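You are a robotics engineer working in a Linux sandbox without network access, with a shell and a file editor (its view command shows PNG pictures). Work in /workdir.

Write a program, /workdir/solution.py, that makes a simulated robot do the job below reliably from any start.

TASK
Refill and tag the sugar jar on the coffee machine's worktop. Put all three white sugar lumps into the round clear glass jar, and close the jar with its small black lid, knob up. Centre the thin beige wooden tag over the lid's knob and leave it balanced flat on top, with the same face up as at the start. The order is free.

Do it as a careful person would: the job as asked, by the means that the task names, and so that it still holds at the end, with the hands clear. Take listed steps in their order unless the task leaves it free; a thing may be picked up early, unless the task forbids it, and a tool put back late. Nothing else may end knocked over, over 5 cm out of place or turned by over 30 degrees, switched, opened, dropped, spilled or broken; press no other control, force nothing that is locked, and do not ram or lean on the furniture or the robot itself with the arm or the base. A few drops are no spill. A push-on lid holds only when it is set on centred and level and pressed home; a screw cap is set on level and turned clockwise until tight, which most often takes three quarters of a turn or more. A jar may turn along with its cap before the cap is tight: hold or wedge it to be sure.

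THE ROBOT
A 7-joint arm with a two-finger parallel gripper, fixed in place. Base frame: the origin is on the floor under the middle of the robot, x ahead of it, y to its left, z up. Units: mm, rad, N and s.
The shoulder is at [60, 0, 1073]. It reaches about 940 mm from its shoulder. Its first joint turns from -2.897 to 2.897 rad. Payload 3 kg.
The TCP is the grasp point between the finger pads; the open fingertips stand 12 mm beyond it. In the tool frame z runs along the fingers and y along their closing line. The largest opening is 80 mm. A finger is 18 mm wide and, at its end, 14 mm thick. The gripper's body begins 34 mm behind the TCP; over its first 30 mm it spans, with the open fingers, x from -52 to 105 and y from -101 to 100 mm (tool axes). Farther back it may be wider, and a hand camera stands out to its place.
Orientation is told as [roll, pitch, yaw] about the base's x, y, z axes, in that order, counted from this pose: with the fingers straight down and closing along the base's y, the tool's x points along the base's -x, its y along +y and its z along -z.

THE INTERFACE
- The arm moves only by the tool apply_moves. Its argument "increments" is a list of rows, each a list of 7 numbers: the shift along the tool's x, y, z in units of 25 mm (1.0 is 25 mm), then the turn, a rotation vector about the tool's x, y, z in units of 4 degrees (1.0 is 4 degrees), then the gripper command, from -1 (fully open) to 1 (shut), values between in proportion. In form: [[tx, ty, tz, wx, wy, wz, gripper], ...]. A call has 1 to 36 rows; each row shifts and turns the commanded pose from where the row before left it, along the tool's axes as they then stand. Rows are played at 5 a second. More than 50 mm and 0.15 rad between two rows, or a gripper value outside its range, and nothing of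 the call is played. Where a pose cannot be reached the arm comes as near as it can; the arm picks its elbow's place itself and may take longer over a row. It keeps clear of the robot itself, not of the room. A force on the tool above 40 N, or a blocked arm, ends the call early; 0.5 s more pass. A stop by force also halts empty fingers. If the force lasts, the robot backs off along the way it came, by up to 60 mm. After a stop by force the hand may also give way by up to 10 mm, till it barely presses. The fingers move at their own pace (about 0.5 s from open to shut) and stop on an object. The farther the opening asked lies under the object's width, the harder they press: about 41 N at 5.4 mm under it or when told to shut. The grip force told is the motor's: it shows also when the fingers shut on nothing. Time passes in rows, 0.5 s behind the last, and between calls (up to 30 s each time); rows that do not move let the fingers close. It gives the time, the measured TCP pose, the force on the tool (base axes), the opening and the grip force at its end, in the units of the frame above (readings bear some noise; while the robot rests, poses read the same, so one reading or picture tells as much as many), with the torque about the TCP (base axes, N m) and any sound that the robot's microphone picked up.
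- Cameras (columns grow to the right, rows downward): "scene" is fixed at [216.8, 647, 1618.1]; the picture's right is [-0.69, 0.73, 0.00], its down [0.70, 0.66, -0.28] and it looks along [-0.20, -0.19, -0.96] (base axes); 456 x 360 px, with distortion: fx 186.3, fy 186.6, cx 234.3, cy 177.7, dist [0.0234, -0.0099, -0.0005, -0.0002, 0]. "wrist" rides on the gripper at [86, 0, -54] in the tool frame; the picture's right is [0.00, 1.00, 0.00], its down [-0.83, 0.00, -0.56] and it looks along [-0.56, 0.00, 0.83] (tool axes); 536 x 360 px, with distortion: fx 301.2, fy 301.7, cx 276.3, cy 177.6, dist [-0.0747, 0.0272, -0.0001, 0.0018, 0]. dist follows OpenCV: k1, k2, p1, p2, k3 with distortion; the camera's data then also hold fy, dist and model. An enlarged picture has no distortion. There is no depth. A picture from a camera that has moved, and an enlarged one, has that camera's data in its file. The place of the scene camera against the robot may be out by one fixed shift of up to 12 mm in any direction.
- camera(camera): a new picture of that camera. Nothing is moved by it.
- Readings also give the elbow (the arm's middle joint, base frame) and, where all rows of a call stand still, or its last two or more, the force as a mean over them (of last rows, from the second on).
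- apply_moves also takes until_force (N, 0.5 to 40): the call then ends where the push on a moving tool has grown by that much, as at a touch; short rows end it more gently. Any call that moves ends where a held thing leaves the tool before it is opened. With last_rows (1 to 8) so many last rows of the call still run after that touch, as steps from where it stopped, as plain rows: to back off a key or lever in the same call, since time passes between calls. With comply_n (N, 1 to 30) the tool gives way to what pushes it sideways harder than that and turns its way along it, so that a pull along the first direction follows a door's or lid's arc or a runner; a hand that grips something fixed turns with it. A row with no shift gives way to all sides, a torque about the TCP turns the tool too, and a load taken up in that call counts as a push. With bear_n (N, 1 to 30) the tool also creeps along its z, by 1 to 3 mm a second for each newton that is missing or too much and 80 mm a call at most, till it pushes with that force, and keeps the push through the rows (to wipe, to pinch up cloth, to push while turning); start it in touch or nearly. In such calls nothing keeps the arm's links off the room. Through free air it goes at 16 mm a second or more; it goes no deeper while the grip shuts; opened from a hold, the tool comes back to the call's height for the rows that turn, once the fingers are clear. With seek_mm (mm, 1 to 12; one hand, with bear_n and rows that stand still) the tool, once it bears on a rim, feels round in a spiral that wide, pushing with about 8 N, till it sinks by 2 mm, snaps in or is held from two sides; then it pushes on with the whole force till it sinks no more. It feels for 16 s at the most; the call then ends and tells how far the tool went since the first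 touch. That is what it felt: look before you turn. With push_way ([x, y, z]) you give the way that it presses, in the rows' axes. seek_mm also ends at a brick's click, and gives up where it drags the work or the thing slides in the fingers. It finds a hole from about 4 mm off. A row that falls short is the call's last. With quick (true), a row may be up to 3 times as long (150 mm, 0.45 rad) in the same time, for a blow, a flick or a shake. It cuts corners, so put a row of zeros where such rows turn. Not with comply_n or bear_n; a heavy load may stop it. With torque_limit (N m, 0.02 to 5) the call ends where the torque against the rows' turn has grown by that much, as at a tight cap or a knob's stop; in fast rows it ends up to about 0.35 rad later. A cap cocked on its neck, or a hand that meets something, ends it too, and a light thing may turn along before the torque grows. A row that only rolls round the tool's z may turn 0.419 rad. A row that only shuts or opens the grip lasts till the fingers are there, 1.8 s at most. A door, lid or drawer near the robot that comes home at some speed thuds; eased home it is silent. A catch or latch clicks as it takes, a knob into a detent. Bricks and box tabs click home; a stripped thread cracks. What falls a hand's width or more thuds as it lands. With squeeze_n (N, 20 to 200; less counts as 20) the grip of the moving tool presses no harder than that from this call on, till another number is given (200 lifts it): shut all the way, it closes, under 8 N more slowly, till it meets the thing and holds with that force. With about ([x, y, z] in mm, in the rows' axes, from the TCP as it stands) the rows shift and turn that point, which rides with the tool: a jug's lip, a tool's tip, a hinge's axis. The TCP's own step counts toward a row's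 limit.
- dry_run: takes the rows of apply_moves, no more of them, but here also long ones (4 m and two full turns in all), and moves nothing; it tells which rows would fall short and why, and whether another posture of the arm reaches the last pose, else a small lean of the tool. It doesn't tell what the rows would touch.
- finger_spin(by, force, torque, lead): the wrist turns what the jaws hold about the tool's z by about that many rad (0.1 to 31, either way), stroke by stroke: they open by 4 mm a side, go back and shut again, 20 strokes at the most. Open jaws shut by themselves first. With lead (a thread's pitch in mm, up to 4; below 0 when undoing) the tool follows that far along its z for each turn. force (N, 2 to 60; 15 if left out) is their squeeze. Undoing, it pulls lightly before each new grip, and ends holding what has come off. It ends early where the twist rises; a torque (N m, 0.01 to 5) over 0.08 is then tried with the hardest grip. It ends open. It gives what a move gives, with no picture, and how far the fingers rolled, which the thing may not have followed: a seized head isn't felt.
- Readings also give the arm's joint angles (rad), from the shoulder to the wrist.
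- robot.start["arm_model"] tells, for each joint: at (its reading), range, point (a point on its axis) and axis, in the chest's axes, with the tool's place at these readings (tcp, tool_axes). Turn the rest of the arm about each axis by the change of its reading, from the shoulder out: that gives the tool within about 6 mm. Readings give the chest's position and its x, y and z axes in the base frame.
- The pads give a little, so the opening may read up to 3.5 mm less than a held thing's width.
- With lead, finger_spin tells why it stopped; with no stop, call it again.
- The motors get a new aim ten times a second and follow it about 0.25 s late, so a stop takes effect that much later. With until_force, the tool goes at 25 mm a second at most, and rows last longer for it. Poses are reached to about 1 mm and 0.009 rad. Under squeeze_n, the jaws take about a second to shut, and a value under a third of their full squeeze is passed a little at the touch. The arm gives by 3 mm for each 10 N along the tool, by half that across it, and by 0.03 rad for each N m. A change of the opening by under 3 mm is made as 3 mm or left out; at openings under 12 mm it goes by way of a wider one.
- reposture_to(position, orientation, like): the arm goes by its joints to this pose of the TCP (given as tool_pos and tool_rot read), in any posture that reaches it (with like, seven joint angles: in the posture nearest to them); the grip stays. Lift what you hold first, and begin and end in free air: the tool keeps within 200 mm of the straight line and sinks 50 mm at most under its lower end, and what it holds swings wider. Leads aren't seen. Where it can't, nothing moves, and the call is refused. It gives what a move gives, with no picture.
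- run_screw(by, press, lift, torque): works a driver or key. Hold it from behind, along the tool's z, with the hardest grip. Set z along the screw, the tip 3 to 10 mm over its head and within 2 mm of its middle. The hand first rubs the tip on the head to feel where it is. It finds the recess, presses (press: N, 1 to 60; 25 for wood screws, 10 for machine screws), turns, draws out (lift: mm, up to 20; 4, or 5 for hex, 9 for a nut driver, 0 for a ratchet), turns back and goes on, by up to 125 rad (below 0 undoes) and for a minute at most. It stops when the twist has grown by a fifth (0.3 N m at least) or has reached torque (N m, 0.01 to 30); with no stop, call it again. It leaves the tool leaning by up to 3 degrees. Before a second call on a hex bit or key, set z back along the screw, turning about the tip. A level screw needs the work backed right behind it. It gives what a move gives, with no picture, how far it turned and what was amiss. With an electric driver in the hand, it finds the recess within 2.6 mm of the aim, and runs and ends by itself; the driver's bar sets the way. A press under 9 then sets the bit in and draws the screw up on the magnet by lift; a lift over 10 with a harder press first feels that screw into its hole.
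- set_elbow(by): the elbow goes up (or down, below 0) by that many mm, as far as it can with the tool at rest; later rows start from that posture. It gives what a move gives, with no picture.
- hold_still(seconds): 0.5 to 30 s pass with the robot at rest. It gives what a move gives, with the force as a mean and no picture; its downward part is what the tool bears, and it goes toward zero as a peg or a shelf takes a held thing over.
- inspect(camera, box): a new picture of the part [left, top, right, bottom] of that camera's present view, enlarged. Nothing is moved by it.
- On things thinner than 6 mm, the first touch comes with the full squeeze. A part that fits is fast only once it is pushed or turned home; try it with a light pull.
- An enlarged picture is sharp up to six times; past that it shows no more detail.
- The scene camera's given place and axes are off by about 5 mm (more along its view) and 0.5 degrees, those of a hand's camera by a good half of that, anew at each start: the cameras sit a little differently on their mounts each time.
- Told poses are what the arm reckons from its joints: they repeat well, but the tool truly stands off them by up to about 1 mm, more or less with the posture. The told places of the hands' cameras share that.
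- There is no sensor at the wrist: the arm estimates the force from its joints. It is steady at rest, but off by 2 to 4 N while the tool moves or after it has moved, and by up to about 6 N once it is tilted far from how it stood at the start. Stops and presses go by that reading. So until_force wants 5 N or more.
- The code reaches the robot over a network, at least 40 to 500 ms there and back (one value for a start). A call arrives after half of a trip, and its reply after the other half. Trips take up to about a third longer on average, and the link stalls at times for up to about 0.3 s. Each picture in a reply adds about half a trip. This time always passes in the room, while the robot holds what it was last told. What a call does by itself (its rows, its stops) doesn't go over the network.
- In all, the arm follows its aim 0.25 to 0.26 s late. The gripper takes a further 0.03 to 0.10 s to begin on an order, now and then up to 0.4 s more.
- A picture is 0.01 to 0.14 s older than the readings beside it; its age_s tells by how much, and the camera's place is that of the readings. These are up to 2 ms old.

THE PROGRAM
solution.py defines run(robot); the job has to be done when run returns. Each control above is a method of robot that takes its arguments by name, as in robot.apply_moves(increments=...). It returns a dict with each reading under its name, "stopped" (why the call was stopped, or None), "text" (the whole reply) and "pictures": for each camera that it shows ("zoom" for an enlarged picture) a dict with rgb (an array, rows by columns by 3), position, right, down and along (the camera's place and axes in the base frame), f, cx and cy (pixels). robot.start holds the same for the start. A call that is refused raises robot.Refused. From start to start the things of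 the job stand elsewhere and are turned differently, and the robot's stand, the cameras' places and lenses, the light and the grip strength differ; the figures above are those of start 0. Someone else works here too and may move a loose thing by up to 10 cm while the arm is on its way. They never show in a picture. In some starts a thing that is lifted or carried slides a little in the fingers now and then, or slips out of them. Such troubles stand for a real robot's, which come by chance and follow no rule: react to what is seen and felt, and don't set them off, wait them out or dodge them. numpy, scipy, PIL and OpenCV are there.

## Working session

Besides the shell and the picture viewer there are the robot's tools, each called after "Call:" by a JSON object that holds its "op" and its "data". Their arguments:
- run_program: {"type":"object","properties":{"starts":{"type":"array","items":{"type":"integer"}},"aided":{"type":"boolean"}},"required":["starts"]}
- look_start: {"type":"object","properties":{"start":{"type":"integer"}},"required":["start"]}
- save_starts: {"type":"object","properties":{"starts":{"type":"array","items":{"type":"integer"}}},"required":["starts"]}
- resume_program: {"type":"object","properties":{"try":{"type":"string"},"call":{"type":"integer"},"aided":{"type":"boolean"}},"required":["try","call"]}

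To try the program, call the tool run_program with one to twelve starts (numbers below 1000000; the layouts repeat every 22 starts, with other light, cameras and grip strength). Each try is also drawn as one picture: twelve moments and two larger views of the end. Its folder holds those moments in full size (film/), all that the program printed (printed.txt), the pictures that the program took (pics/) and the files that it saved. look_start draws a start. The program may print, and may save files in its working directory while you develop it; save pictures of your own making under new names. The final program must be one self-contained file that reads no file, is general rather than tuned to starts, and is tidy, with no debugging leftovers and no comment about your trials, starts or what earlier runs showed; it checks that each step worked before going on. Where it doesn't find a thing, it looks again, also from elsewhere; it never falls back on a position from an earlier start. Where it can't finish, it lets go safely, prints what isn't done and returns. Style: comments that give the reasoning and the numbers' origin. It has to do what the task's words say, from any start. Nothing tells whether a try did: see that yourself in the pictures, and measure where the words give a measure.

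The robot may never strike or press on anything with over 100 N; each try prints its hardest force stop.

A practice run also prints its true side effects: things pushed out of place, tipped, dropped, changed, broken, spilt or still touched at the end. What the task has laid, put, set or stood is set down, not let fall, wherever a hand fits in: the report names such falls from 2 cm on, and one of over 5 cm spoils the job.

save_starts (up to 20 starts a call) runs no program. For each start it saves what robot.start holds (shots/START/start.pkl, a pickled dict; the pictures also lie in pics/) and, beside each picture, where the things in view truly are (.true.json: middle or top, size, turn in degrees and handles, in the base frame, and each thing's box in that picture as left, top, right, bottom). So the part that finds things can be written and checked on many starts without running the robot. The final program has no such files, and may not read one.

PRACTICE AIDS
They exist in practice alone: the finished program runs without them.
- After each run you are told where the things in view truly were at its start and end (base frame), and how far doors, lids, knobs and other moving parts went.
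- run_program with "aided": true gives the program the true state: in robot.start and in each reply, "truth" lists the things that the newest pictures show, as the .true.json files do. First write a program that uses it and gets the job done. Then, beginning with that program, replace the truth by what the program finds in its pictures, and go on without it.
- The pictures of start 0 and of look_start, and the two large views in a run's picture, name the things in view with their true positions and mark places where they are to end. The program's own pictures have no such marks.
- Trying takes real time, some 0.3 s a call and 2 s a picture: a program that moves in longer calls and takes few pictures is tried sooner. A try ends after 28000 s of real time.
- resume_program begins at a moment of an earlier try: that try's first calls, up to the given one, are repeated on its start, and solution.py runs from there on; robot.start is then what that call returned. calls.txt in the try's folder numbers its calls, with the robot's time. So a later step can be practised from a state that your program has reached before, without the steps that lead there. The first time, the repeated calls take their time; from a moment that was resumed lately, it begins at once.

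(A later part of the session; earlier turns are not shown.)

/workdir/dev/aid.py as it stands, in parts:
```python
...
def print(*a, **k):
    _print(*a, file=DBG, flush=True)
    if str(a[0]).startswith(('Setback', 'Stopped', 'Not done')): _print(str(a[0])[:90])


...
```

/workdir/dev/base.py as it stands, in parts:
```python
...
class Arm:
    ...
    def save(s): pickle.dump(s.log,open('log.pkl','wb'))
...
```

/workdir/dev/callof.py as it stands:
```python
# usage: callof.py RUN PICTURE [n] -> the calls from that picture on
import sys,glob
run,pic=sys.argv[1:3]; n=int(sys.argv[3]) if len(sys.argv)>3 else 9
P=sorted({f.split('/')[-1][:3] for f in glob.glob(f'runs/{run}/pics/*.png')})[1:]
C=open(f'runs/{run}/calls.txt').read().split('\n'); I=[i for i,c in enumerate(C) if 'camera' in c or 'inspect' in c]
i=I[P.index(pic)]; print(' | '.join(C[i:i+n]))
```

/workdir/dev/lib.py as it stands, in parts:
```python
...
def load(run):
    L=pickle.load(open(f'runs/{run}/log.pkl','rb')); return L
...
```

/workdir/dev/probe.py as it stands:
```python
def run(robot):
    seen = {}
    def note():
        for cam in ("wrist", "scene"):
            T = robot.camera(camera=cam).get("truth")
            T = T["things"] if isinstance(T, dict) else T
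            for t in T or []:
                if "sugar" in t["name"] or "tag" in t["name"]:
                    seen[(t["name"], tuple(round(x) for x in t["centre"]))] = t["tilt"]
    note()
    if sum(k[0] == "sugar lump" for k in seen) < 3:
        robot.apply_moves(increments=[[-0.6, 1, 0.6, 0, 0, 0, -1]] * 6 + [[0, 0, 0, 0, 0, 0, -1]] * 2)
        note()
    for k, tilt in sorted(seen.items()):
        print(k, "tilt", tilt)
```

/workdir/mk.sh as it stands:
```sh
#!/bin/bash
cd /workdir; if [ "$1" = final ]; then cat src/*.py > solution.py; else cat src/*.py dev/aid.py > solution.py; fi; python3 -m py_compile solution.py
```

Call:
{"op": "run_program", "data": {"starts": [216,217,218,219,220,221,222,223,224,225]}}

```text
start 216: the program ran to its end; ended at 393 s after 234 calls; force stops 0; side effects: none; picture: runs/075_start216/film.png
truly, at the start (base frame, mm): sugar lump middle [440.0, 328.0, 921.0], turned 104.0 degrees; sugar lump jar middle [267.0, 611.0, 962.0], turned 98.0 degrees; sugar lump middle [313.0, 469.0, 921.0], turned 36.0 degrees; sugar lump middle [409.0, 344.0, 921.0], turned 119.0 degrees; sugar jar lid middle [643.0, 347.0, 941.0], turned -45.0 degrees; wooden jar tag middle [417.0, 430.0, 917.0], turned -48.0 degrees; brew button middle [453.0, 553.0, 1114.0], slid to -0.0 (shut 0.0, open 3.0)
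truly, at the end (base frame, mm): sugar lump middle [254.0, 620.0, 927.0], turned -55.0 degrees; sugar lump jar middle [267.0, 611.0, 962.0], turned 96.0 degrees; sugar lump middle [268.0, 607.0, 927.0], turned -49.0 degrees; sugar lump middle [271.0, 632.0, 929.0], turned -44.0 degrees; sugar jar lid middle [267.0, 611.0, 1022.0], turned -44.0 degrees; wooden jar tag middle [267.0, 610.0, 1042.0], turned -135.0 degrees; brew button middle [453.0, 553.0, 1114.0], slid to -0.0 (shut 0.0, open 3.0); brewer pod lid middle [510.0, 581.0, 1190.0], turned to -0.0 degrees (shut 0.0, open 85.0); brewer cup size dial middle [585.0, 546.0, 1119.0], turned to 0.0 degrees (shut 0.0, open 90.0); pod coffee brewer middle [573.0, 644.0, 1043.0], turned -45.0 degrees
truly, parts that move: brew button slides from 0 (shut) to 3 (open) mm: -0 at the start, -0 to -0 on the way, -0 at the end; brewer pod lid turns from 0 (shut) to 85 (open) degrees: -0 at the start, -0 to -0 on the way, -0 at the end; brewer cup size dial turns from 0 (shut) to 90 (open) degrees: 0 at the start, 0 to 0 on the way, 0 at the end; coffee corner cupboard left door turns from 0 (shut) to 100 (open) degrees: 0 at the start, 0 to 0 on the way, 0 at the end; coffee corner cupboard right door turns from 0 (shut) to 100 (open) degrees: 0 at the start, 0 to 0 on the way, 0 at the end; range front left knob turns from 0 (shut) to 270 (open) degrees: 0 at the start, 0 to 0 on the way, 0 at the end; range back left knob turns from 0 (shut) to 270 (open) degrees: 0 at the start, 0 to 0 on the way, 0 at the end

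start 217: the program ran to its end; ended at 404 s after 234 calls; force stops 0; side effects: none; picture: runs/075_start217/film.png
truly, at the start (base frame, mm): sugar lump middle [389.0, 421.0, 921.0], turned -136.0 degrees; sugar lump jar middle [322.0, 708.0, 962.0], turned -93.0 degrees; sugar lump middle [396.0, 496.0, 921.0], turned -33.0 degrees; sugar lump middle [298.0, 482.0, 921.0], turned -50.0 degrees; sugar jar lid middle [643.0, 346.0, 941.0], turned -45.0 degrees; wooden jar tag middle [485.0, 389.0, 917.0], turned -7.0 degrees; brew button middle [453.0, 552.0, 1114.0], slid to -0.0 (shut 0.0, open 3.0); brewer pod lid middle [510.0, 581.0, 1190.0], turned to -0.0 degrees (shut 0.0, open 85.0); brewer cup size dial middle [585.0, 546.0, 1119.0], turned to 0.0 degrees (shut 0.0, open 90.0); pod coffee brewer middle [573.0, 643.0, 1043.0], turned -45.0 degrees
truly, at the end (base frame, mm): sugar lump middle [306.0, 728.0, 929.0], turned 101.0 degrees; sugar lump jar middle [321.0, 708.0, 962.0], turned -92.0 degrees; sugar lump middle [322.0, 709.0, 927.0], turned -38.0 degrees; sugar lump middle [319.0, 708.0, 939.0], turned -53.0 degrees; sugar jar lid middle [322.0, 708.0, 1022.0], turned -45.0 degrees; wooden jar tag middle [322.0, 708.0, 1042.0], turned -135.0 degrees; brew button middle [453.0, 552.0, 1114.0], slid to -0.0 (shut 0.0, open 3.0); brewer pod lid middle [510.0, 581.0, 1190.0], turned to -0.0 degrees (shut 0.0, open 85.0); brewer cup size dial middle [585.0, 546.0, 1119.0], turned to 0.0 degrees (shut 0.0, open 90.0); pod coffee brewer middle [573.0, 643.0, 1043.0], turned -45.0 degrees
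truly, parts that move: brew button slides from 0 (shut) to 3 (open) mm: -0 at the start, -0 to -0 on the way, -0 at the end; brewer pod lid turns from 0 (shut) to 85 (open) degrees: -0 at the start, -0 to -0 on the way, -0 at the end; brewer cup size dial turns from 0 (shut) to 90 (open) degrees: 0 at the start, 0 to 0 on the way, 0 at the end; coffee corner cupboard left door turns from 0 (shut) to 100 (open) degrees: 0 at the start, 0 to 0 on the way, 0 at the end; range front left knob turns from 0 (shut) to 270 (open) degrees: 0 at the start, 0 to 0 on the way, 0 at the end; coffee corner cupboard right door turns from 0 (shut) to 100 (open) degrees: 0 at the start, 0 to 0 on the way, 0 at the end

start 218: the program ran to its end; ended at 474 s after 269 calls; force stops 0; side effects: none; picture: runs/075_start218/film.png
truly, at the start (base frame, mm): sugar lump middle [321.0, 588.0, 921.0], turned -28.0 degrees; sugar lump jar middle [194.0, 588.0, 962.0], turned -149.0 degrees; sugar lump middle [374.0, 514.0, 921.0], turned -132.0 degrees; sugar lump middle [286.0, 468.0, 921.0], turned 91.0 degrees; sugar jar lid middle [608.0, 382.0, 941.0], turned -45.0 degrees; wooden jar tag middle [450.0, 317.0, 917.0], turned 163.0 degrees
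truly, at the end (base frame, mm): sugar lump middle [230.0, 681.0, 927.0], turned -133.0 degrees; sugar lump jar middle [227.0, 682.0, 962.0], turned -151.0 degrees; sugar lump middle [230.0, 688.0, 939.0], turned -89.0 degrees; sugar lump middle [222.0, 705.0, 927.0], turned -5.0 degrees; sugar jar lid middle [228.0, 683.0, 1022.0], turned -45.0 degrees; wooden jar tag middle [227.0, 683.0, 1042.0], turned 44.0 degrees; brew button middle [418.0, 588.0, 1114.0], slid to -0.0 (shut 0.0, open 3.0); brewer pod lid middle [475.0, 616.0, 1190.0], turned to -0.0 degrees (shut 0.0, open 85.0); brewer cup size dial middle [550.0, 581.0, 1119.0], turned to 0.0 degrees (shut 0.0, open 90.0); pod coffee brewer middle [537.0, 679.0, 1043.0], turned -45.0 degrees
truly, parts that move: brew button slides from 0 (shut) to 3 (open) mm: -0 at the start, -0 to -0 on the way, -0 at the end; brewer pod lid turns from 0 (shut) to 85 (open) degrees: -0 at the start, -0 to -0 on the way, -0 at the end; brewer cup size dial turns from 0 (shut) to 90 (open) degrees: 0 at the start, 0 to 0 on the way, 0 at the end; coffee corner cupboard left door turns from 0 (shut) to 100 (open) degrees: 0 at the start, 0 to 0 on the way, 0 at the end; range back left knob turns from 0 (shut) to 270 (open) degrees: 0 at the start, 0 to 0 on the way, 0 at the end; coffee corner cupboard right door turns from 0 (shut) to 100 (open) degrees: 0 at the start, 0 to 0 on the way, 0 at the end

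start 219: the program ran to its end; ended at 515 s after 254 calls; force stops 0; side effects: none; picture: runs/075_start219/film.png
truly, at the start (base frame, mm): sugar lump middle [412.0, 286.0, 921.0], turned -131.0 degrees; sugar lump jar middle [301.0, 628.0, 962.0], turned -3.0 degrees; sugar lump middle [134.0, 552.0, 921.0], turned -169.0 degrees; sugar lump middle [563.0, 474.0, 921.0], turned -171.0 degrees; sugar jar lid middle [608.0, 311.0, 941.0], turned -45.0 degrees; wooden jar tag middle [513.0, 379.0, 917.0], turned -154.0 degrees; brew button middle [418.0, 517.0, 1114.0], slid to -0.0 (shut 0.0, open 3.0); cork coaster middle [608.0, 311.0, 919.0], turned -45.0 degrees; brewer pod lid middle [475.0, 546.0, 1190.0], turned to -0.0 degrees (shut 0.0, open 85.0)
truly, at the end (base frame, mm): sugar lump middle [288.0, 650.0, 929.0], turned -102.0 degrees; sugar lump jar middle [301.0, 628.0, 962.0], turned -4.0 degrees; sugar lump middle [290.0, 625.0, 927.0], turned -173.0 degrees; sugar lump middle [308.0, 640.0, 927.0], turned -73.0 degrees; sugar jar lid middle [301.0, 629.0, 1022.0], turned -90.0 degrees; wooden jar tag middle [301.0, 628.0, 1042.0], turned -113.0 degrees; brew button middle [418.0, 517.0, 1114.0], slid to -0.0 (shut 0.0, open 3.0); brewer pod lid middle [475.0, 546.0, 1190.0], turned to -0.0 degrees (shut 0.0, open 85.0); brewer cup size dial middle [550.0, 511.0, 1119.0], turned to 0.0 degrees (shut 0.0, open 90.0); pod coffee brewer middle [537.0, 608.0, 1043.0], turned -45.0 degrees
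truly, parts that move: brew button slides from 0 (shut) to 3 (open) mm: -0 at the start, -0 to -0 on the way, -0 at the end; brewer pod lid turns from 0 (shut) to 85 (open) degrees: -0 at the start, -0 to -0 on the way, -0 at the end; brewer cup size dial turns from 0 (shut) to 90 (open) degrees: 0 at the start, 0 to 0 on the way, 0 at the end; range front left knob turns from 0 (shut) to 270 (open) degrees: 0 at the start, 0 to 0 on the way, 0 at the end; coffee corner cupboard right door turns from 0 (shut) to 100 (open) degrees: 0 at the start, 0 to 0 on the way, 0 at the end; range back left knob turns from 0 (shut) to 270 (open) degrees: 0 at the start, 0 to 0 on the way, 0 at the end

start 220: the program ran to its end; ended at 487 s after 275 calls; force stops 0; side effects: none; picture: runs/075_start220/film.png
truly, at the start (base frame, mm): sugar lump jar middle [274.0, 669.0, 962.0], turned -162.0 degrees; sugar lump middle [496.0, 404.0, 921.0], turned -25.0 degrees; sugar lump middle [536.0, 177.0, 921.0], turned -48.0 degrees; sugar jar lid middle [608.0, 311.0, 941.0], turned -45.0 degrees; wooden jar tag middle [456.0, 330.0, 917.0], turned -105.0 degrees; brew button middle [418.0, 517.0, 1114.0], slid to -0.0 (shut 0.0, open 3.0); brewer pod lid middle [475.0, 546.0, 1190.0], turned to -0.0 degrees (shut 0.0, open 85.0); brewer cup size dial middle [550.0, 511.0, 1119.0], turned to 0.0 degrees (shut 0.0, open 90.0)
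truly, at the end (base frame, mm): sugar lump middle [348.0, 625.0, 929.0], turned -151.0 degrees; sugar lump jar middle [341.0, 599.0, 962.0], turned -157.0 degrees; sugar lump middle [336.0, 589.0, 927.0], turned 33.0 degrees; sugar lump middle [362.0, 592.0, 927.0], turned 176.0 degrees; sugar jar lid middle [341.0, 599.0, 1022.0], turned -113.0 degrees; wooden jar tag middle [342.0, 600.0, 1042.0], turned -180.0 degrees; brew button middle [418.0, 517.0, 1114.0], slid to -0.0 (shut 0.0, open 3.0); brewer pod lid middle [475.0, 546.0, 1190.0], turned to -0.0 degrees (shut 0.0, open 85.0); brewer cup size dial middle [550.0, 511.0, 1119.0], turned to 0.0 degrees (shut 0.0, open 90.0); pod coffee brewer middle [537.0, 608.0, 1043.0], turned -45.0 degrees
truly, parts that move: brew button slides from 0 (shut) to 3 (open) mm: -0 at the start, -0 to -0 on the way, -0 at the end; brewer pod lid turns from 0 (shut) to 85 (open) degrees: -0 at the start, -0 to -0 on the way, -0 at the end; brewer cup size dial turns from 0 (shut) to 90 (open) degrees: 0 at the start, 0 to 0 on the way, 0 at the end; coffee corner cupboard left door turns from 0 (shut) to 100 (open) degrees: 0 at the start, 0 to 0 on the way, 0 at the end; coffee corner cupboard right door turns from 0 (shut) to 100 (open) degrees: 0 at the start, 0 to 0 on the way, 0 at the end; range front left knob turns from 0 (shut) to 270 (open) degrees: 0 at the start, 0 to 0 on the way, 0 at the end; range back left knob turns from 0 (shut) to 270 (open) degrees: 0 at the start, 0 to 0 on the way, 0 at the end
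Setback: the arm stopped in row 17: the held thing left the tool; the commanded pose is now the measured one.

start 221: the program ran to its end; ended at 405 s after 235 calls; force stops 0; side effects: none; picture: runs/075_start221/film.png
truly, at the start (base frame, mm): sugar lump middle [173.0, 700.0, 921.0], turned -77.0 degrees; sugar lump jar middle [204.0, 599.0, 962.0], turned -176.0 degrees; sugar lump middle [298.0, 659.0, 921.0], turned 64.0 degrees; sugar lump middle [321.0, 451.0, 921.0], turned -120.0 degrees; sugar jar lid middle [573.0, 346.0, 941.0], turned -45.0 degrees; wooden jar tag middle [408.0, 405.0, 917.0], turned 86.0 degrees; brew button middle [383.0, 552.0, 1114.0], slid to -0.0 (shut 0.0, open 3.0); brewer pod lid middle [440.0, 581.0, 1190.0], turned to -0.0 degrees (shut 0.0, open 85.0); brewer cup size dial middle [515.0, 546.0, 1119.0], turned to 0.0 degrees (shut 0.0, open 90.0); pod coffee brewer middle [502.0, 643.0, 1043.0], turned -45.0 degrees; cork coaster middle [573.0, 346.0, 919.0], turned -45.0 degrees
truly, at the end (base frame, mm): sugar lump middle [208.0, 601.0, 927.0], turned 51.0 degrees; sugar lump jar middle [205.0, 599.0, 962.0], turned -178.0 degrees; sugar lump middle [190.0, 589.0, 927.0], turned 87.0 degrees; sugar lump middle [221.0, 577.0, 929.0], turned -143.0 degrees; sugar jar lid middle [203.0, 598.0, 1022.0], turned -45.0 degrees; wooden jar tag middle [203.0, 598.0, 1042.0], turned 45.0 degrees; brew button middle [383.0, 552.0, 1114.0], slid to -0.0 (shut 0.0, open 3.0); brewer pod lid middle [440.0, 581.0, 1190.0], turned to -0.0 degrees (shut 0.0, open 85.0); brewer cup size dial middle [515.0, 546.0, 1119.0], turned to 0.0 degrees (shut 0.0, open 90.0); pod coffee brewer middle [502.0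, 643.0, 1043.0], turned -45.0 degrees
truly, parts that move: brew button slides from 0 (shut) to 3 (open) mm: -0 at the start, -0 to -0 on the way, -0 at the end; brewer pod lid turns from 0 (shut) to 85 (open) degrees: -0 at the start, -0 to -0 on the way, -0 at the end; brewer cup size dial turns from 0 (shut) to 90 (open) degrees: 0 at the start, 0 to 0 on the way, 0 at the end

start 222: the program ran to its end; ended at 544 s after 299 calls; force stops 0; side effects: none; picture: runs/075_start222/film.png
truly, at the start (base frame, mm): sugar lump middle [597.0, 5.0, 921.0], turned -9.0 degrees; sugar lump jar middle [575.0, 201.0, 962.0], turned 4.0 degrees; sugar lump middle [548.0, -21.0, 921.0], turned 45.0 degrees; sugar lump middle [763.0, -150.0, 921.0], turned 70.0 degrees; sugar jar lid middle [650.0, -260.0, 941.0], turned -90.0 degrees; wooden jar tag middle [500.0, -149.0, 917.0], turned -82.0 degrees; brewer pod lid middle [722.0, 0.0, 1190.0], turned to -0.0 degrees (shut 0.0, open 85.0)
truly, at the end (base frame, mm): sugar lump middle [595.0, 214.0, 927.0], turned -163.0 degrees; sugar lump jar middle [575.0, 201.0, 962.0], turned 5.0 degrees; sugar lump middle [569.0, 222.0, 927.0], turned -19.0 degrees; sugar lump middle [561.0, 189.0, 927.0], turned -9.0 degrees; sugar jar lid middle [576.0, 201.0, 1022.0], turned -86.0 degrees; wooden jar tag middle [576.0, 201.0, 1042.0], turned 180.0 degrees; brew button middle [661.0, 20.0, 1114.0], slid to -0.0 (shut 0.0, open 3.0); brewer pod lid middle [722.0, 0.0, 1190.0], turned to -0.0 degrees (shut 0.0, open 85.0); brewer cup size dial middle [750.0, -78.0, 1119.0], turned to 0.0 degrees (shut 0.0, open 90.0); pod coffee brewer middle [810.0, 0.0, 1043.0], turned -90.0 degrees
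truly, parts that move: brewer pod lid turns from 0 (shut) to 85 (open) degrees: -0 at the start, -0 to -0 on the way, -0 at the end; brewer cup size dial turns from 0 (shut) to 90 (open) degrees: 0 at the start, 0 to 0 on the way, 0 at the end; brew button slides from 0 (shut) to 3 (open) mm: -0 at the start, -0 to -0 on the way, -0 at the end; range front left knob turns from 0 (shut) to 270 (open) degrees: 0 at the start, 0 to 0 on the way, 0 at the end; range back left knob turns from 0 (shut) to 270 (open) degrees: 0 at the start, 0 to 0 on the way, 0 at the end; coffee corner cupboard right door turns from 0 (shut) to 100 (open) degrees: 0 at the start, 0 to 0 on the way, 0 at the end; coffee corner cupboard left door turns from 0 (shut) to 100 (open) degrees: 0 at the start, 0 to 0 on the way, 0 at the end
Setback: the arm stopped in row 16: the held thing left the tool; the commanded pose is now the measured one.

start 223: the program ran to its end; ended at 592 s after 333 calls; force stops 0; side effects: none; picture: runs/075_start223/film.png
truly, at the start (base frame, mm): sugar lump middle [404.0, 672.0, 921.0], turned -46.0 degrees; sugar lump jar middle [347.0, 507.0, 962.0], turned 57.0 degrees; sugar lump middle [479.0, 334.0, 921.0], turned 117.0 degrees; sugar lump middle [460.0, 289.0, 921.0], turned 74.0 degrees; sugar jar lid middle [679.0, 311.0, 941.0], turned -45.0 degrees; wooden jar tag middle [547.0, 244.0, 917.0], turned -180.0 degrees; brew button middle [489.0, 517.0, 1114.0], slid to -0.0 (shut 0.0, open 3.0); brewer pod lid middle [546.0, 546.0, 1190.0], turned to -0.0 degrees (shut 0.0, open 85.0); brewer cup size dial middle [621.0, 511.0, 1119.0], turned to 0.0 degrees (shut 0.0, open 90.0)
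truly, at the end (base frame, mm): sugar lump middle [347.0, 508.0, 927.0], turned -45.0 degrees; sugar lump jar middle [347.0, 508.0, 962.0], turned 58.0 degrees; sugar lump middle [354.0, 523.0, 927.0], turned 141.0 degrees; sugar lump middle [332.0, 513.0, 929.0], turned 95.0 degrees; sugar jar lid middle [347.0, 509.0, 1022.0], turned -45.0 degrees; wooden jar tag middle [347.0, 508.0, 1042.0], turned 45.0 degrees; brew button middle [489.0, 517.0, 1114.0], slid to -0.0 (shut 0.0, open 3.0); brewer pod lid middle [546.0, 546.0, 1190.0], turned to -0.0 degrees (shut 0.0, open 85.0); brewer cup size dial middle [621.0, 511.0, 1119.0], turned to 0.0 degrees (shut 0.0, open 90.0); pod coffee brewer middle [608.0, 608.0, 1043.0], turned -45.0 degrees
truly, parts that move: brew button slides from 0 (shut) to 3 (open) mm: -0 at the start, -0 to -0 on the way, -0 at the end; brewer pod lid turns from 0 (shut) to 85 (open) degrees: -0 at the start, -0 to -0 on the way, -0 at the end; brewer cup size dial turns from 0 (shut) to 90 (open) degrees: 0 at the start, 0 to 0 on the way, 0 at the end; coffee corner cupboard right door turns from 0 (shut) to 100 (open) degrees: 0 at the start, 0 to 0 on the way, 0 at the end; range front left knob turns from 0 (shut) to 270 (open) degrees: 0 at the start, 0 to 0 on the way, 0 at the end
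Setback: the arm stopped in row 12: the held thing left the tool; the commanded pose is now the measured one.
Setback: the tag is no longer where it was.

start 224: the program ran to its end; ended at 473 s after 284 calls; force stops 0; side effects: none; picture: runs/075_start224/film.png
truly, at the start (base frame, mm): sugar lump middle [582.0, 497.0, 921.0], turned -12.0 degrees; sugar lump jar middle [269.0, 595.0, 962.0], turned -173.0 degrees; sugar lump middle [426.0, 651.0, 921.0], turned 39.0 degrees; sugar lump middle [487.0, 424.0, 921.0], turned -154.0 degrees; sugar jar lid middle [679.0, 382.0, 941.0], turned -45.0 degrees; wooden jar tag middle [593.0, 322.0, 917.0], turned -27.0 degrees
truly, at the end (base frame, mm): sugar lump middle [249.0, 581.0, 929.0], turned -99.0 degrees; sugar lump jar middle [269.0, 595.0, 962.0], turned -174.0 degrees; sugar lump middle [267.0, 592.0, 927.0], turned 126.0 degrees; sugar lump middle [285.0, 597.0, 929.0], turned -33.0 degrees; sugar jar lid middle [270.0, 595.0, 1022.0], turned -59.0 degrees; wooden jar tag middle [270.0, 595.0, 1042.0], turned -135.0 degrees; brew button middle [489.0, 588.0, 1114.0], slid to -0.0 (shut 0.0, open 3.0); brewer pod lid middle [546.0, 617.0, 1190.0], turned to -0.0 degrees (shut 0.0, open 85.0); brewer cup size dial middle [620.0, 582.0, 1119.0], turned to 0.0 degrees (shut 0.0, open 90.0); pod coffee brewer middle [608.0, 679.0, 1043.0], turned -45.0 degrees
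truly, parts that move: brewer pod lid turns from 0 (shut) to 85 (open) degrees: -0 at the start, -0 to -0 on the way, -0 at the end; brewer cup size dial turns from 0 (shut) to 90 (open) degrees: 0 at the start, 0 to 0 on the way, 0 at the end; brew button slides from 0 (shut) to 3 (open) mm: -0 at the start, -0 to -0 on the way, -0 at the end
Setback: the arm stopped in row 8: the held thing left the tool; the commanded pose is now the measured one.
Setback: the arm stopped in row 8: the held thing left the tool; the commanded pose is now the measured one.

start 225: the program ran to its end; ended at 432 s after 244 calls; force stops 0; side effects: none; picture: runs/075_start225/film.png
truly, at the start (base frame, mm): sugar lump middle [480.0, 377.0, 921.0], turned 99.0 degrees; sugar lump jar middle [270.0, 618.0, 962.0], turned -43.0 degrees; sugar lump middle [538.0, 368.0, 921.0], turned -172.0 degrees; sugar jar lid middle [679.0, 382.0, 941.0], turned -45.0 degrees; wooden jar tag middle [573.0, 446.0, 917.0], turned -46.0 degrees; brewer pod lid middle [546.0, 616.0, 1190.0], turned to -0.0 degrees (shut 0.0, open 85.0)
truly, at the end (base frame, mm): sugar lump middle [335.0, 673.0, 929.0], turned 17.0 degrees; sugar lump jar middle [309.0, 670.0, 962.0], turned -42.0 degrees; sugar lump middle [307.0, 682.0, 927.0], turned 68.0 degrees; sugar lump middle [303.0, 663.0, 927.0], turned 42.0 degrees; sugar jar lid middle [309.0, 670.0, 1022.0], turned -45.0 degrees; wooden jar tag middle [309.0, 669.0, 1042.0], turned -135.0 degrees; brew button middle [489.0, 588.0, 1114.0], slid to -0.0 (shut 0.0, open 3.0); brewer pod lid middle [546.0, 616.0, 1190.0], turned to -0.0 degrees (shut 0.0, open 85.0); brewer cup size dial middle [621.0, 581.0,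 1119.0], turned to 0.0 degrees (shut 0.0, open 90.0); pod coffee brewer middle [608.0, 679.0, 1043.0], turned -45.0 degrees
truly, parts that move: brewer pod lid turns from 0 (shut) to 85 (open) degrees: -0 at the start, -0 to -0 on the way, -0 at the end; brew button slides from 0 (shut) to 3 (open) mm: -0 at the start, -0 to -0 on the way, -0 at the end; brewer cup size dial turns from 0 (shut) to 90 (open) degrees: 0 at the start, 0 to 0 on the way, 0 at the end; coffee corner cupboard right door turns from 0 (shut) to 100 (open) degrees: 0 at the start, 0 to 0 on the way, 0 at the end; range front left knob turns from 0 (shut) to 270 (open) degrees: 0 at the start, 0 to 0 on the way, 0 at the end; range back left knob turns from 0 (shut) to 270 (open) degrees: 0 at the start, 0 to 0 on the way, 0 at the end
Setback: the hand met something on its way.
```

```bash
cd /workdir; cat dev/mont.py; for s in 218 220 222 223 224 225; do echo $s $(tail -n 1 runs/075_start$s/calls.txt); done; ls runs/075_start225/pics/*.png | xargs -n1 basename | tr '\n' ' '; echo; sed -n 25,75p runs/075_start225/calls.txt | tr '\n' '|'
```

```text
import glob,sys
from PIL import Image, ImageDraw
run,a,b=sys.argv[1],int(sys.argv[2]),int(sys.argv[3])
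P=[p for p in sorted(glob.glob(f'runs/{run}/pics/*_wrist.png')) if a<=int(p.split('/')[-1][:3])<=b]
W=6; w,h=290,195
im=Image.new('RGB',(W*w,((len(P)+W-1)//W)*h))
for i,p in enumerate(P):
    t=Image.open(p).convert('RGB').resize((w,h)); ImageDraw.Draw(t).text((3,3),p.split('/')[-1][:3],fill=(0,255,0)); im.paste(t,(i%W*w,i//W*h))
im.save('/tmp/m.png'); print(len(P))
218 269 473.6 s camera
220 275 486.5 s camera
222 299 543.6 s camera
223 333 591.9 s camera
224 284 473.0 s camera
225 244 432.1 s camera
000_scene.png 000_wrist.png 004_wrist.png 009_wrist.png 014_wrist.png 019_wrist.png 024_wrist.png 029_wrist.png 036_wrist.png 046_wrist.png 051_wrist.png 056_wrist.png 061_wrist.png 068_wrist.png 081_wrist.png 088_wrist.png 098_wrist.png 105_wrist.png 117_wrist.png 124_wrist.png 134_wrist.png 141_wrist.png 153_wrist.png 157_wrist.png 166_wrist.png 170_wrist.png 175_wrist.png 179_wrist.png 186_wrist.png 199_wrist.png 203_wrist.png 210_wrist.png 214_wrist.png 221_wrist.png 234_wrist.png 246_wrist.png 252_wrist.png 269_wrist.png 273_wrist.png 279_wrist.png 285_wrist.png 
25 41.9 s apply_moves|26 49.8 s apply_moves|27 51.3 s apply_moves|28 52.4 s hold_still|29 52.6 s camera|30 57.5 s apply_moves|31 58.6 s hold_still|32 62.9 s apply_moves|33 63.1 s dry_run|34 69.5 s apply_moves|35 70.7 s hold_still|36 70.8 s camera|37 71.0 s dry_run|38 73.4 s apply_moves|39 74.7 s hold_still|40 74.9 s camera|41 75.1 s dry_run|42 78.7 s apply_moves|43 79.8 s hold_still|44 80.0 s camera|45 85.9 s apply_moves|46 88.5 s apply_moves|47 89.7 s hold_still|48 89.8 s camera|49 94.5 s apply_moves|50 95.7 s hold_still|51 96.5 s apply_moves|52 97.6 s hold_still|53 98.7 s hold_still|54 98.8 s camera|55 100.0 s apply_moves|56 101.1 s hold_still|57 101.9 s apply_moves|58 103.1 s hold_still|59 106.9 s apply_moves|60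 109.8 s apply_moves|61 113.3 s apply_moves|62 116.0 s apply_moves|63 117.2 s hold_still|64 117.3 s camera|65 119.4 s apply_moves|66 120.5 s hold_still|67 121.4 s apply_moves|68 122.5 s hold_still|69 123.7 s hold_still|70 123.8 s camera|71 127.0 s apply_moves|72 128.5 s apply_moves|73 130.1 s apply_moves|74 131.9 s apply_moves|75 133.8 s apply_moves|
```

View /workdir/runs/075_start225/film.png

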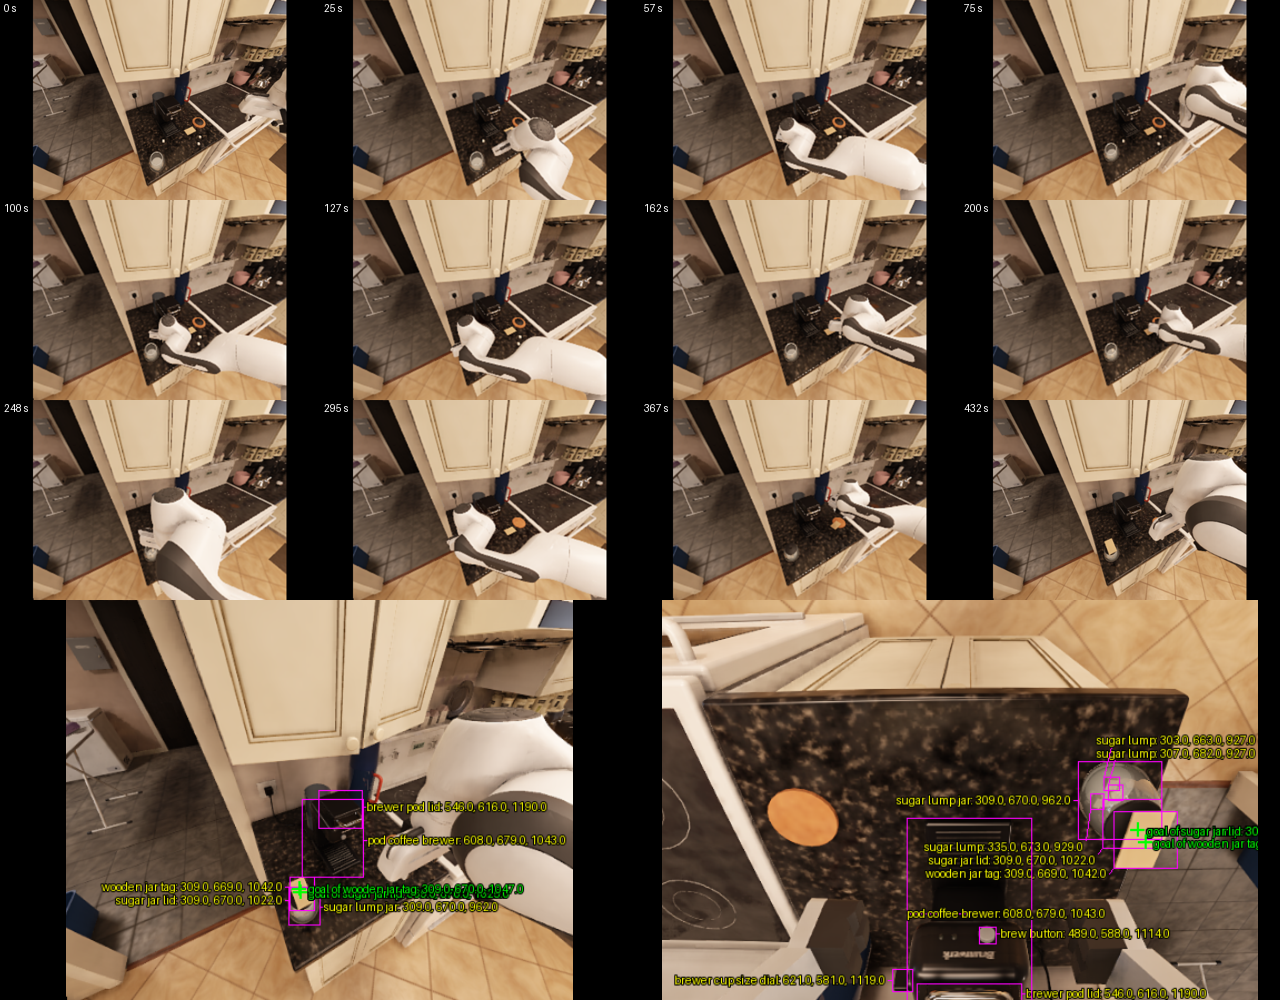

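```bash
cd /workdir && python3 - <<'EOF'
import json,glob,numpy as np
from PIL import Image, ImageDraw
P=['024','029','036','046']
im=Image.new('RGB',(1072,720))
for i,p in enumerate(P):
    t=Image.open(f'runs/075_start225/pics/{p}_wrist.png').convert('RGB'); j=json.load(open(f'runs/075_start225/pics/{p}_wrist.json'))
    d=ImageDraw.Draw(t); d.text((3,3),p,fill=(0,255,0))
    A=np.array([j['right'],j['down'],j['along']])
    for c,col in (((270,618),(255,0,0)),((309,670),(0,255,0))):
        for a in np.linspace(0,6.28,40):
            q=A@(np.array([c[0]+33.5*np.cos(a),c[1]+33.5*np.sin(a),1008])-j['position'])
            if q[2]>5:
                x,y=q[0]/q[2]*j['f']+j['cx'],q[1]/q[2]*j['f']+j['cy']; d.ellipse([x-1,y-1,x+1,y+1],fill=col)
    im.paste(t,(i%2*536,i//2*360)); print(p,j['position'])
im.save('/tmp/m225.png')
EOF
python3 dev/callof.py 075_start225 029 4; python3 dev/callof.py 075_start225 036 4
```

```text
024 [277.5, 396.9, 1137.2]
029 [541.1, 347.0, 1221.8]
036 [420.1, 682.3, 1129.6]
046 [269.4, 344.3, 1335.7]
24 30.4 s camera | 25 41.9 s apply_moves | 26 49.8 s apply_moves | 27 51.3 s apply_moves
29 52.6 s camera | 30 57.5 s apply_moves | 31 58.6 s hold_still | 32 62.9 s apply_moves
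```

View /tmp/m225.png

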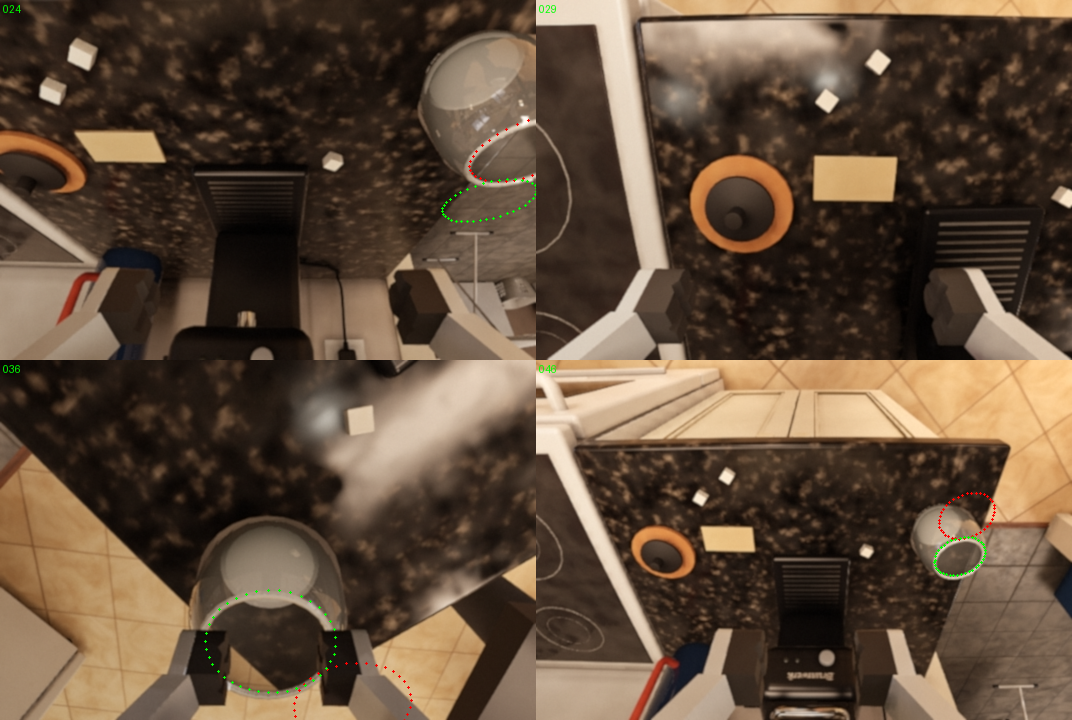

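```bash
cd /workdir && cp dev/probe.py solution.py
```

```text
(no output)
```

Call:
{"op": "resume_program", "data": {"try": "075_start220", "call": 275, "aided": true}}

```text
start 220: the program ran to its end; ended at 487 s after 2 calls; force stops 0; side effects: none; picture: runs/076_start220/film.png
truly, at the start (base frame, mm): sugar lump jar middle [274.0, 669.0, 962.0], turned -162.0 degrees; sugar lump middle [496.0, 404.0, 921.0], turned -25.0 degrees; sugar lump middle [536.0, 177.0, 921.0], turned -48.0 degrees; sugar jar lid middle [608.0, 311.0, 941.0], turned -45.0 degrees; wooden jar tag middle [456.0, 330.0, 917.0], turned -105.0 degrees; brew button middle [418.0, 517.0, 1114.0], slid to -0.0 (shut 0.0, open 3.0); brewer pod lid middle [475.0, 546.0, 1190.0], turned to -0.0 degrees (shut 0.0, open 85.0); brewer cup size dial middle [550.0, 511.0, 1119.0], turned to 0.0 degrees (shut 0.0, open 90.0)
truly, at the end (base frame, mm): sugar lump middle [348.0, 625.0, 929.0], turned -151.0 degrees; sugar lump jar middle [341.0, 599.0, 962.0], turned -157.0 degrees; sugar lump middle [336.0, 589.0, 927.0], turned 33.0 degrees; sugar lump middle [362.0, 592.0, 927.0], turned 176.0 degrees; sugar jar lid middle [341.0, 599.0, 1022.0], turned -113.0 degrees; wooden jar tag middle [342.0, 600.0, 1042.0], turned -180.0 degrees; brew button middle [418.0, 517.0, 1114.0], slid to -0.0 (shut 0.0, open 3.0); brewer pod lid middle [475.0, 546.0, 1190.0], turned to -0.0 degrees (shut 0.0, open 85.0); brewer cup size dial middle [550.0, 511.0, 1119.0], turned to 0.0 degrees (shut 0.0, open 90.0); pod coffee brewer middle [537.0, 608.0, 1043.0], turned -45.0 degrees
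truly, parts that move: brew button slides from 0 (shut) to 3 (open) mm: -0 at the start, -0 to -0 on the way, -0 at the end; brewer pod lid turns from 0 (shut) to 85 (open) degrees: -0 at the start, -0 to -0 on the way, -0 at the end; brewer cup size dial turns from 0 (shut) to 90 (open) degrees: 0 at the start, 0 to 0 on the way, 0 at the end; coffee corner cupboard left door turns from 0 (shut) to 100 (open) degrees: 0 at the start, 0 to 0 on the way, 0 at the end; coffee corner cupboard right door turns from 0 (shut) to 100 (open) degrees: 0 at the start, 0 to 0 on the way, 0 at the end; range front left knob turns from 0 (shut) to 270 (open) degrees: 0 at the start, 0 to 0 on the way, 0 at the end; range back left knob turns from 0 (shut) to 270 (open) degrees: 0 at the start, 0 to 0 on the way, 0 at the end
('sugar jar lid', (341, 599, 1022)) tilt 0
('sugar lump', (336, 589, 927)) tilt 180
('sugar lump', (348, 625, 929)) tilt 90
('sugar lump', (362, 592, 927)) tilt 0
('sugar lump jar', (341, 599, 962)) tilt 0
('wooden jar tag', (342, 600, 1042)) tilt 0
```

Call:
{"op": "resume_program", "data": {"try": "075_start222", "call": 299, "aided": true}}

```text
start 222: the program ran to its end; ended at 544 s after 2 calls; force stops 0; side effects: none; picture: runs/077_start222/film.png
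truly, at the start (base frame, mm): sugar lump middle [597.0, 5.0, 921.0], turned -9.0 degrees; sugar lump jar middle [575.0, 201.0, 962.0], turned 4.0 degrees; sugar lump middle [548.0, -21.0, 921.0], turned 45.0 degrees; sugar lump middle [763.0, -150.0, 921.0], turned 70.0 degrees; sugar jar lid middle [650.0, -260.0, 941.0], turned -90.0 degrees; wooden jar tag middle [500.0, -149.0, 917.0], turned -82.0 degrees; brewer pod lid middle [722.0, 0.0, 1190.0], turned to -0.0 degrees (shut 0.0, open 85.0)
truly, at the end (base frame, mm): sugar lump middle [595.0, 214.0, 927.0], turned -163.0 degrees; sugar lump jar middle [575.0, 201.0, 962.0], turned 5.0 degrees; sugar lump middle [569.0, 222.0, 927.0], turned -19.0 degrees; sugar lump middle [561.0, 189.0, 927.0], turned -9.0 degrees; sugar jar lid middle [576.0, 201.0, 1022.0], turned -86.0 degrees; wooden jar tag middle [576.0, 201.0, 1042.0], turned 180.0 degrees; brew button middle [661.0, 20.0, 1114.0], slid to -0.0 (shut 0.0, open 3.0); brewer pod lid middle [722.0, 0.0, 1190.0], turned to -0.0 degrees (shut 0.0, open 85.0); brewer cup size dial middle [750.0, -78.0, 1119.0], turned to 0.0 degrees (shut 0.0, open 90.0); pod coffee brewer middle [810.0, 0.0, 1043.0], turned -90.0 degrees
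truly, parts that move: brewer pod lid turns from 0 (shut) to 85 (open) degrees: -0 at the start, -0 to -0 on the way, -0 at the end; brewer cup size dial turns from 0 (shut) to 90 (open) degrees: 0 at the start, 0 to 0 on the way, 0 at the end; range front left knob turns from 0 (shut) to 270 (open) degrees: 0 at the start, 0 to 0 on the way, 0 at the end; range back left knob turns from 0 (shut) to 270 (open) degrees: 0 at the start, 0 to 0 on the way, 0 at the end; coffee corner cupboard right door turns from 0 (shut) to 100 (open) degrees: 0 at the start, 0 to 0 on the way, 0 at the end; coffee corner cupboard left door turns from 0 (shut) to 100 (open) degrees: 0 at the start, 0 to 0 on the way, 0 at the end; brew button slides from 0 (shut) to 3 (open) mm: -0 at the start, -0 to -0 on the way, -0 at the end
('sugar jar lid', (576, 201, 1022)) tilt 0
('sugar lump', (561, 189, 927)) tilt 180
('sugar lump', (569, 222, 927)) tilt 180
('sugar lump', (595, 214, 927)) tilt 180
('sugar lump jar', (575, 201, 962)) tilt 0
('wooden jar tag', (576, 201, 1042)) tilt 0
```

Call:
{"op": "resume_program", "data": {"try": "075_start223", "call": 333, "aided": true}}

```text
start 223: the program ran to its end; ended at 593 s after 2 calls; force stops 0; side effects: none; picture: runs/078_start223/film.png
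truly, at the start (base frame, mm): sugar lump middle [404.0, 672.0, 921.0], turned -46.0 degrees; sugar lump jar middle [347.0, 507.0, 962.0], turned 57.0 degrees; sugar lump middle [479.0, 334.0, 921.0], turned 117.0 degrees; sugar lump middle [460.0, 289.0, 921.0], turned 74.0 degrees; sugar jar lid middle [679.0, 311.0, 941.0], turned -45.0 degrees; wooden jar tag middle [547.0, 244.0, 917.0], turned -180.0 degrees; brew button middle [489.0, 517.0, 1114.0], slid to -0.0 (shut 0.0, open 3.0); brewer pod lid middle [546.0, 546.0, 1190.0], turned to -0.0 degrees (shut 0.0, open 85.0); brewer cup size dial middle [621.0, 511.0, 1119.0], turned to 0.0 degrees (shut 0.0, open 90.0)
truly, at the end (base frame, mm): sugar lump middle [347.0, 508.0, 927.0], turned -45.0 degrees; sugar lump jar middle [347.0, 508.0, 962.0], turned 58.0 degrees; sugar lump middle [354.0, 523.0, 927.0], turned 141.0 degrees; sugar lump middle [332.0, 513.0, 929.0], turned 95.0 degrees; sugar jar lid middle [347.0, 509.0, 1022.0], turned -45.0 degrees; wooden jar tag middle [347.0, 508.0, 1042.0], turned 45.0 degrees; brew button middle [489.0, 517.0, 1114.0], slid to -0.0 (shut 0.0, open 3.0); brewer pod lid middle [546.0, 546.0, 1190.0], turned to -0.0 degrees (shut 0.0, open 85.0); brewer cup size dial middle [621.0, 511.0, 1119.0], turned to 0.0 degrees (shut 0.0, open 90.0); pod coffee brewer middle [608.0, 608.0, 1043.0], turned -45.0 degrees
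truly, parts that move: brew button slides from 0 (shut) to 3 (open) mm: -0 at the start, -0 to -0 on the way, -0 at the end; brewer pod lid turns from 0 (shut) to 85 (open) degrees: -0 at the start, -0 to -0 on the way, -0 at the end; brewer cup size dial turns from 0 (shut) to 90 (open) degrees: 0 at the start, 0 to 0 on the way, 0 at the end; coffee corner cupboard right door turns from 0 (shut) to 100 (open) degrees: 0 at the start, 0 to 0 on the way, 0 at the end; range front left knob turns from 0 (shut) to 270 (open) degrees: 0 at the start, 0 to 0 on the way, 0 at the end
('sugar jar lid', (347, 509, 1022)) tilt 0
('sugar lump', (332, 513, 929)) tilt 90
('sugar lump', (347, 508, 927)) tilt 0
('sugar lump', (354, 523, 927)) tilt 0
('sugar lump jar', (347, 508, 962)) tilt 0
('wooden jar tag', (347, 508, 1042)) tilt 0
```

Call:
{"op": "resume_program", "data": {"try": "075_start224", "call": 284, "aided": true}}

```text
start 224: the program ran to its end; ended at 473 s after 2 calls; force stops 0; side effects: none; picture: runs/079_start224/film.png
truly, at the start (base frame, mm): sugar lump middle [582.0, 497.0, 921.0], turned -12.0 degrees; sugar lump jar middle [269.0, 595.0, 962.0], turned -173.0 degrees; sugar lump middle [426.0, 651.0, 921.0], turned 39.0 degrees; sugar lump middle [487.0, 424.0, 921.0], turned -154.0 degrees; sugar jar lid middle [679.0, 382.0, 941.0], turned -45.0 degrees; wooden jar tag middle [593.0, 322.0, 917.0], turned -27.0 degrees
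truly, at the end (base frame, mm): sugar lump middle [249.0, 581.0, 929.0], turned -99.0 degrees; sugar lump jar middle [269.0, 595.0, 962.0], turned -174.0 degrees; sugar lump middle [267.0, 592.0, 927.0], turned 126.0 degrees; sugar lump middle [285.0, 597.0, 929.0], turned -33.0 degrees; sugar jar lid middle [270.0, 595.0, 1022.0], turned -59.0 degrees; wooden jar tag middle [270.0, 595.0, 1042.0], turned -135.0 degrees; brew button middle [489.0, 588.0, 1114.0], slid to -0.0 (shut 0.0, open 3.0); brewer pod lid middle [546.0, 617.0, 1190.0], turned to -0.0 degrees (shut 0.0, open 85.0); brewer cup size dial middle [620.0, 582.0, 1119.0], turned to 0.0 degrees (shut 0.0, open 90.0); pod coffee brewer middle [608.0, 679.0, 1043.0], turned -45.0 degrees
truly, parts that move: brewer pod lid turns from 0 (shut) to 85 (open) degrees: -0 at the start, -0 to -0 on the way, -0 at the end; brewer cup size dial turns from 0 (shut) to 90 (open) degrees: 0 at the start, 0 to 0 on the way, 0 at the end; coffee corner cupboard right door turns from 0 (shut) to 100 (open) degrees: 0 at the start, 0 to 0 on the way, 0 at the end; brew button slides from 0 (shut) to 3 (open) mm: -0 at the start, -0 to -0 on the way, -0 at the end
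('sugar jar lid', (270, 595, 1022)) tilt 0
('sugar lump', (249, 581, 929)) tilt 90
('sugar lump', (267, 592, 927)) tilt 0
('sugar lump', (285, 597, 929)) tilt 90
('sugar lump jar', (269, 595, 962)) tilt 0
('wooden jar tag', (270, 595, 1042)) tilt 0
```

```bash
cd /workdir && ./mk.sh final && md5sum solution.py runs/075_start225/solution.py runs/068_start204/solution.py && grep -c "left the tool" runs/068_*/printed.txt runs/075_*/printed.txt | grep -v ":0"
```

```text
bbae1823d37db10eb20fabea255e3b25  solution.py
bbae1823d37db10eb20fabea255e3b25  runs/075_start225/solution.py
bbae1823d37db10eb20fabea255e3b25  runs/068_start204/solution.py
runs/068_start204/printed.txt:3
runs/068_start208/printed.txt:1
runs/068_start210/printed.txt:1
runs/068_start213/printed.txt:4
runs/068_start214/printed.txt:1
runs/075_start220/printed.txt:1
runs/075_start222/printed.txt:1
runs/075_start223/printed.txt:1
runs/075_start224/printed.txt:2
```

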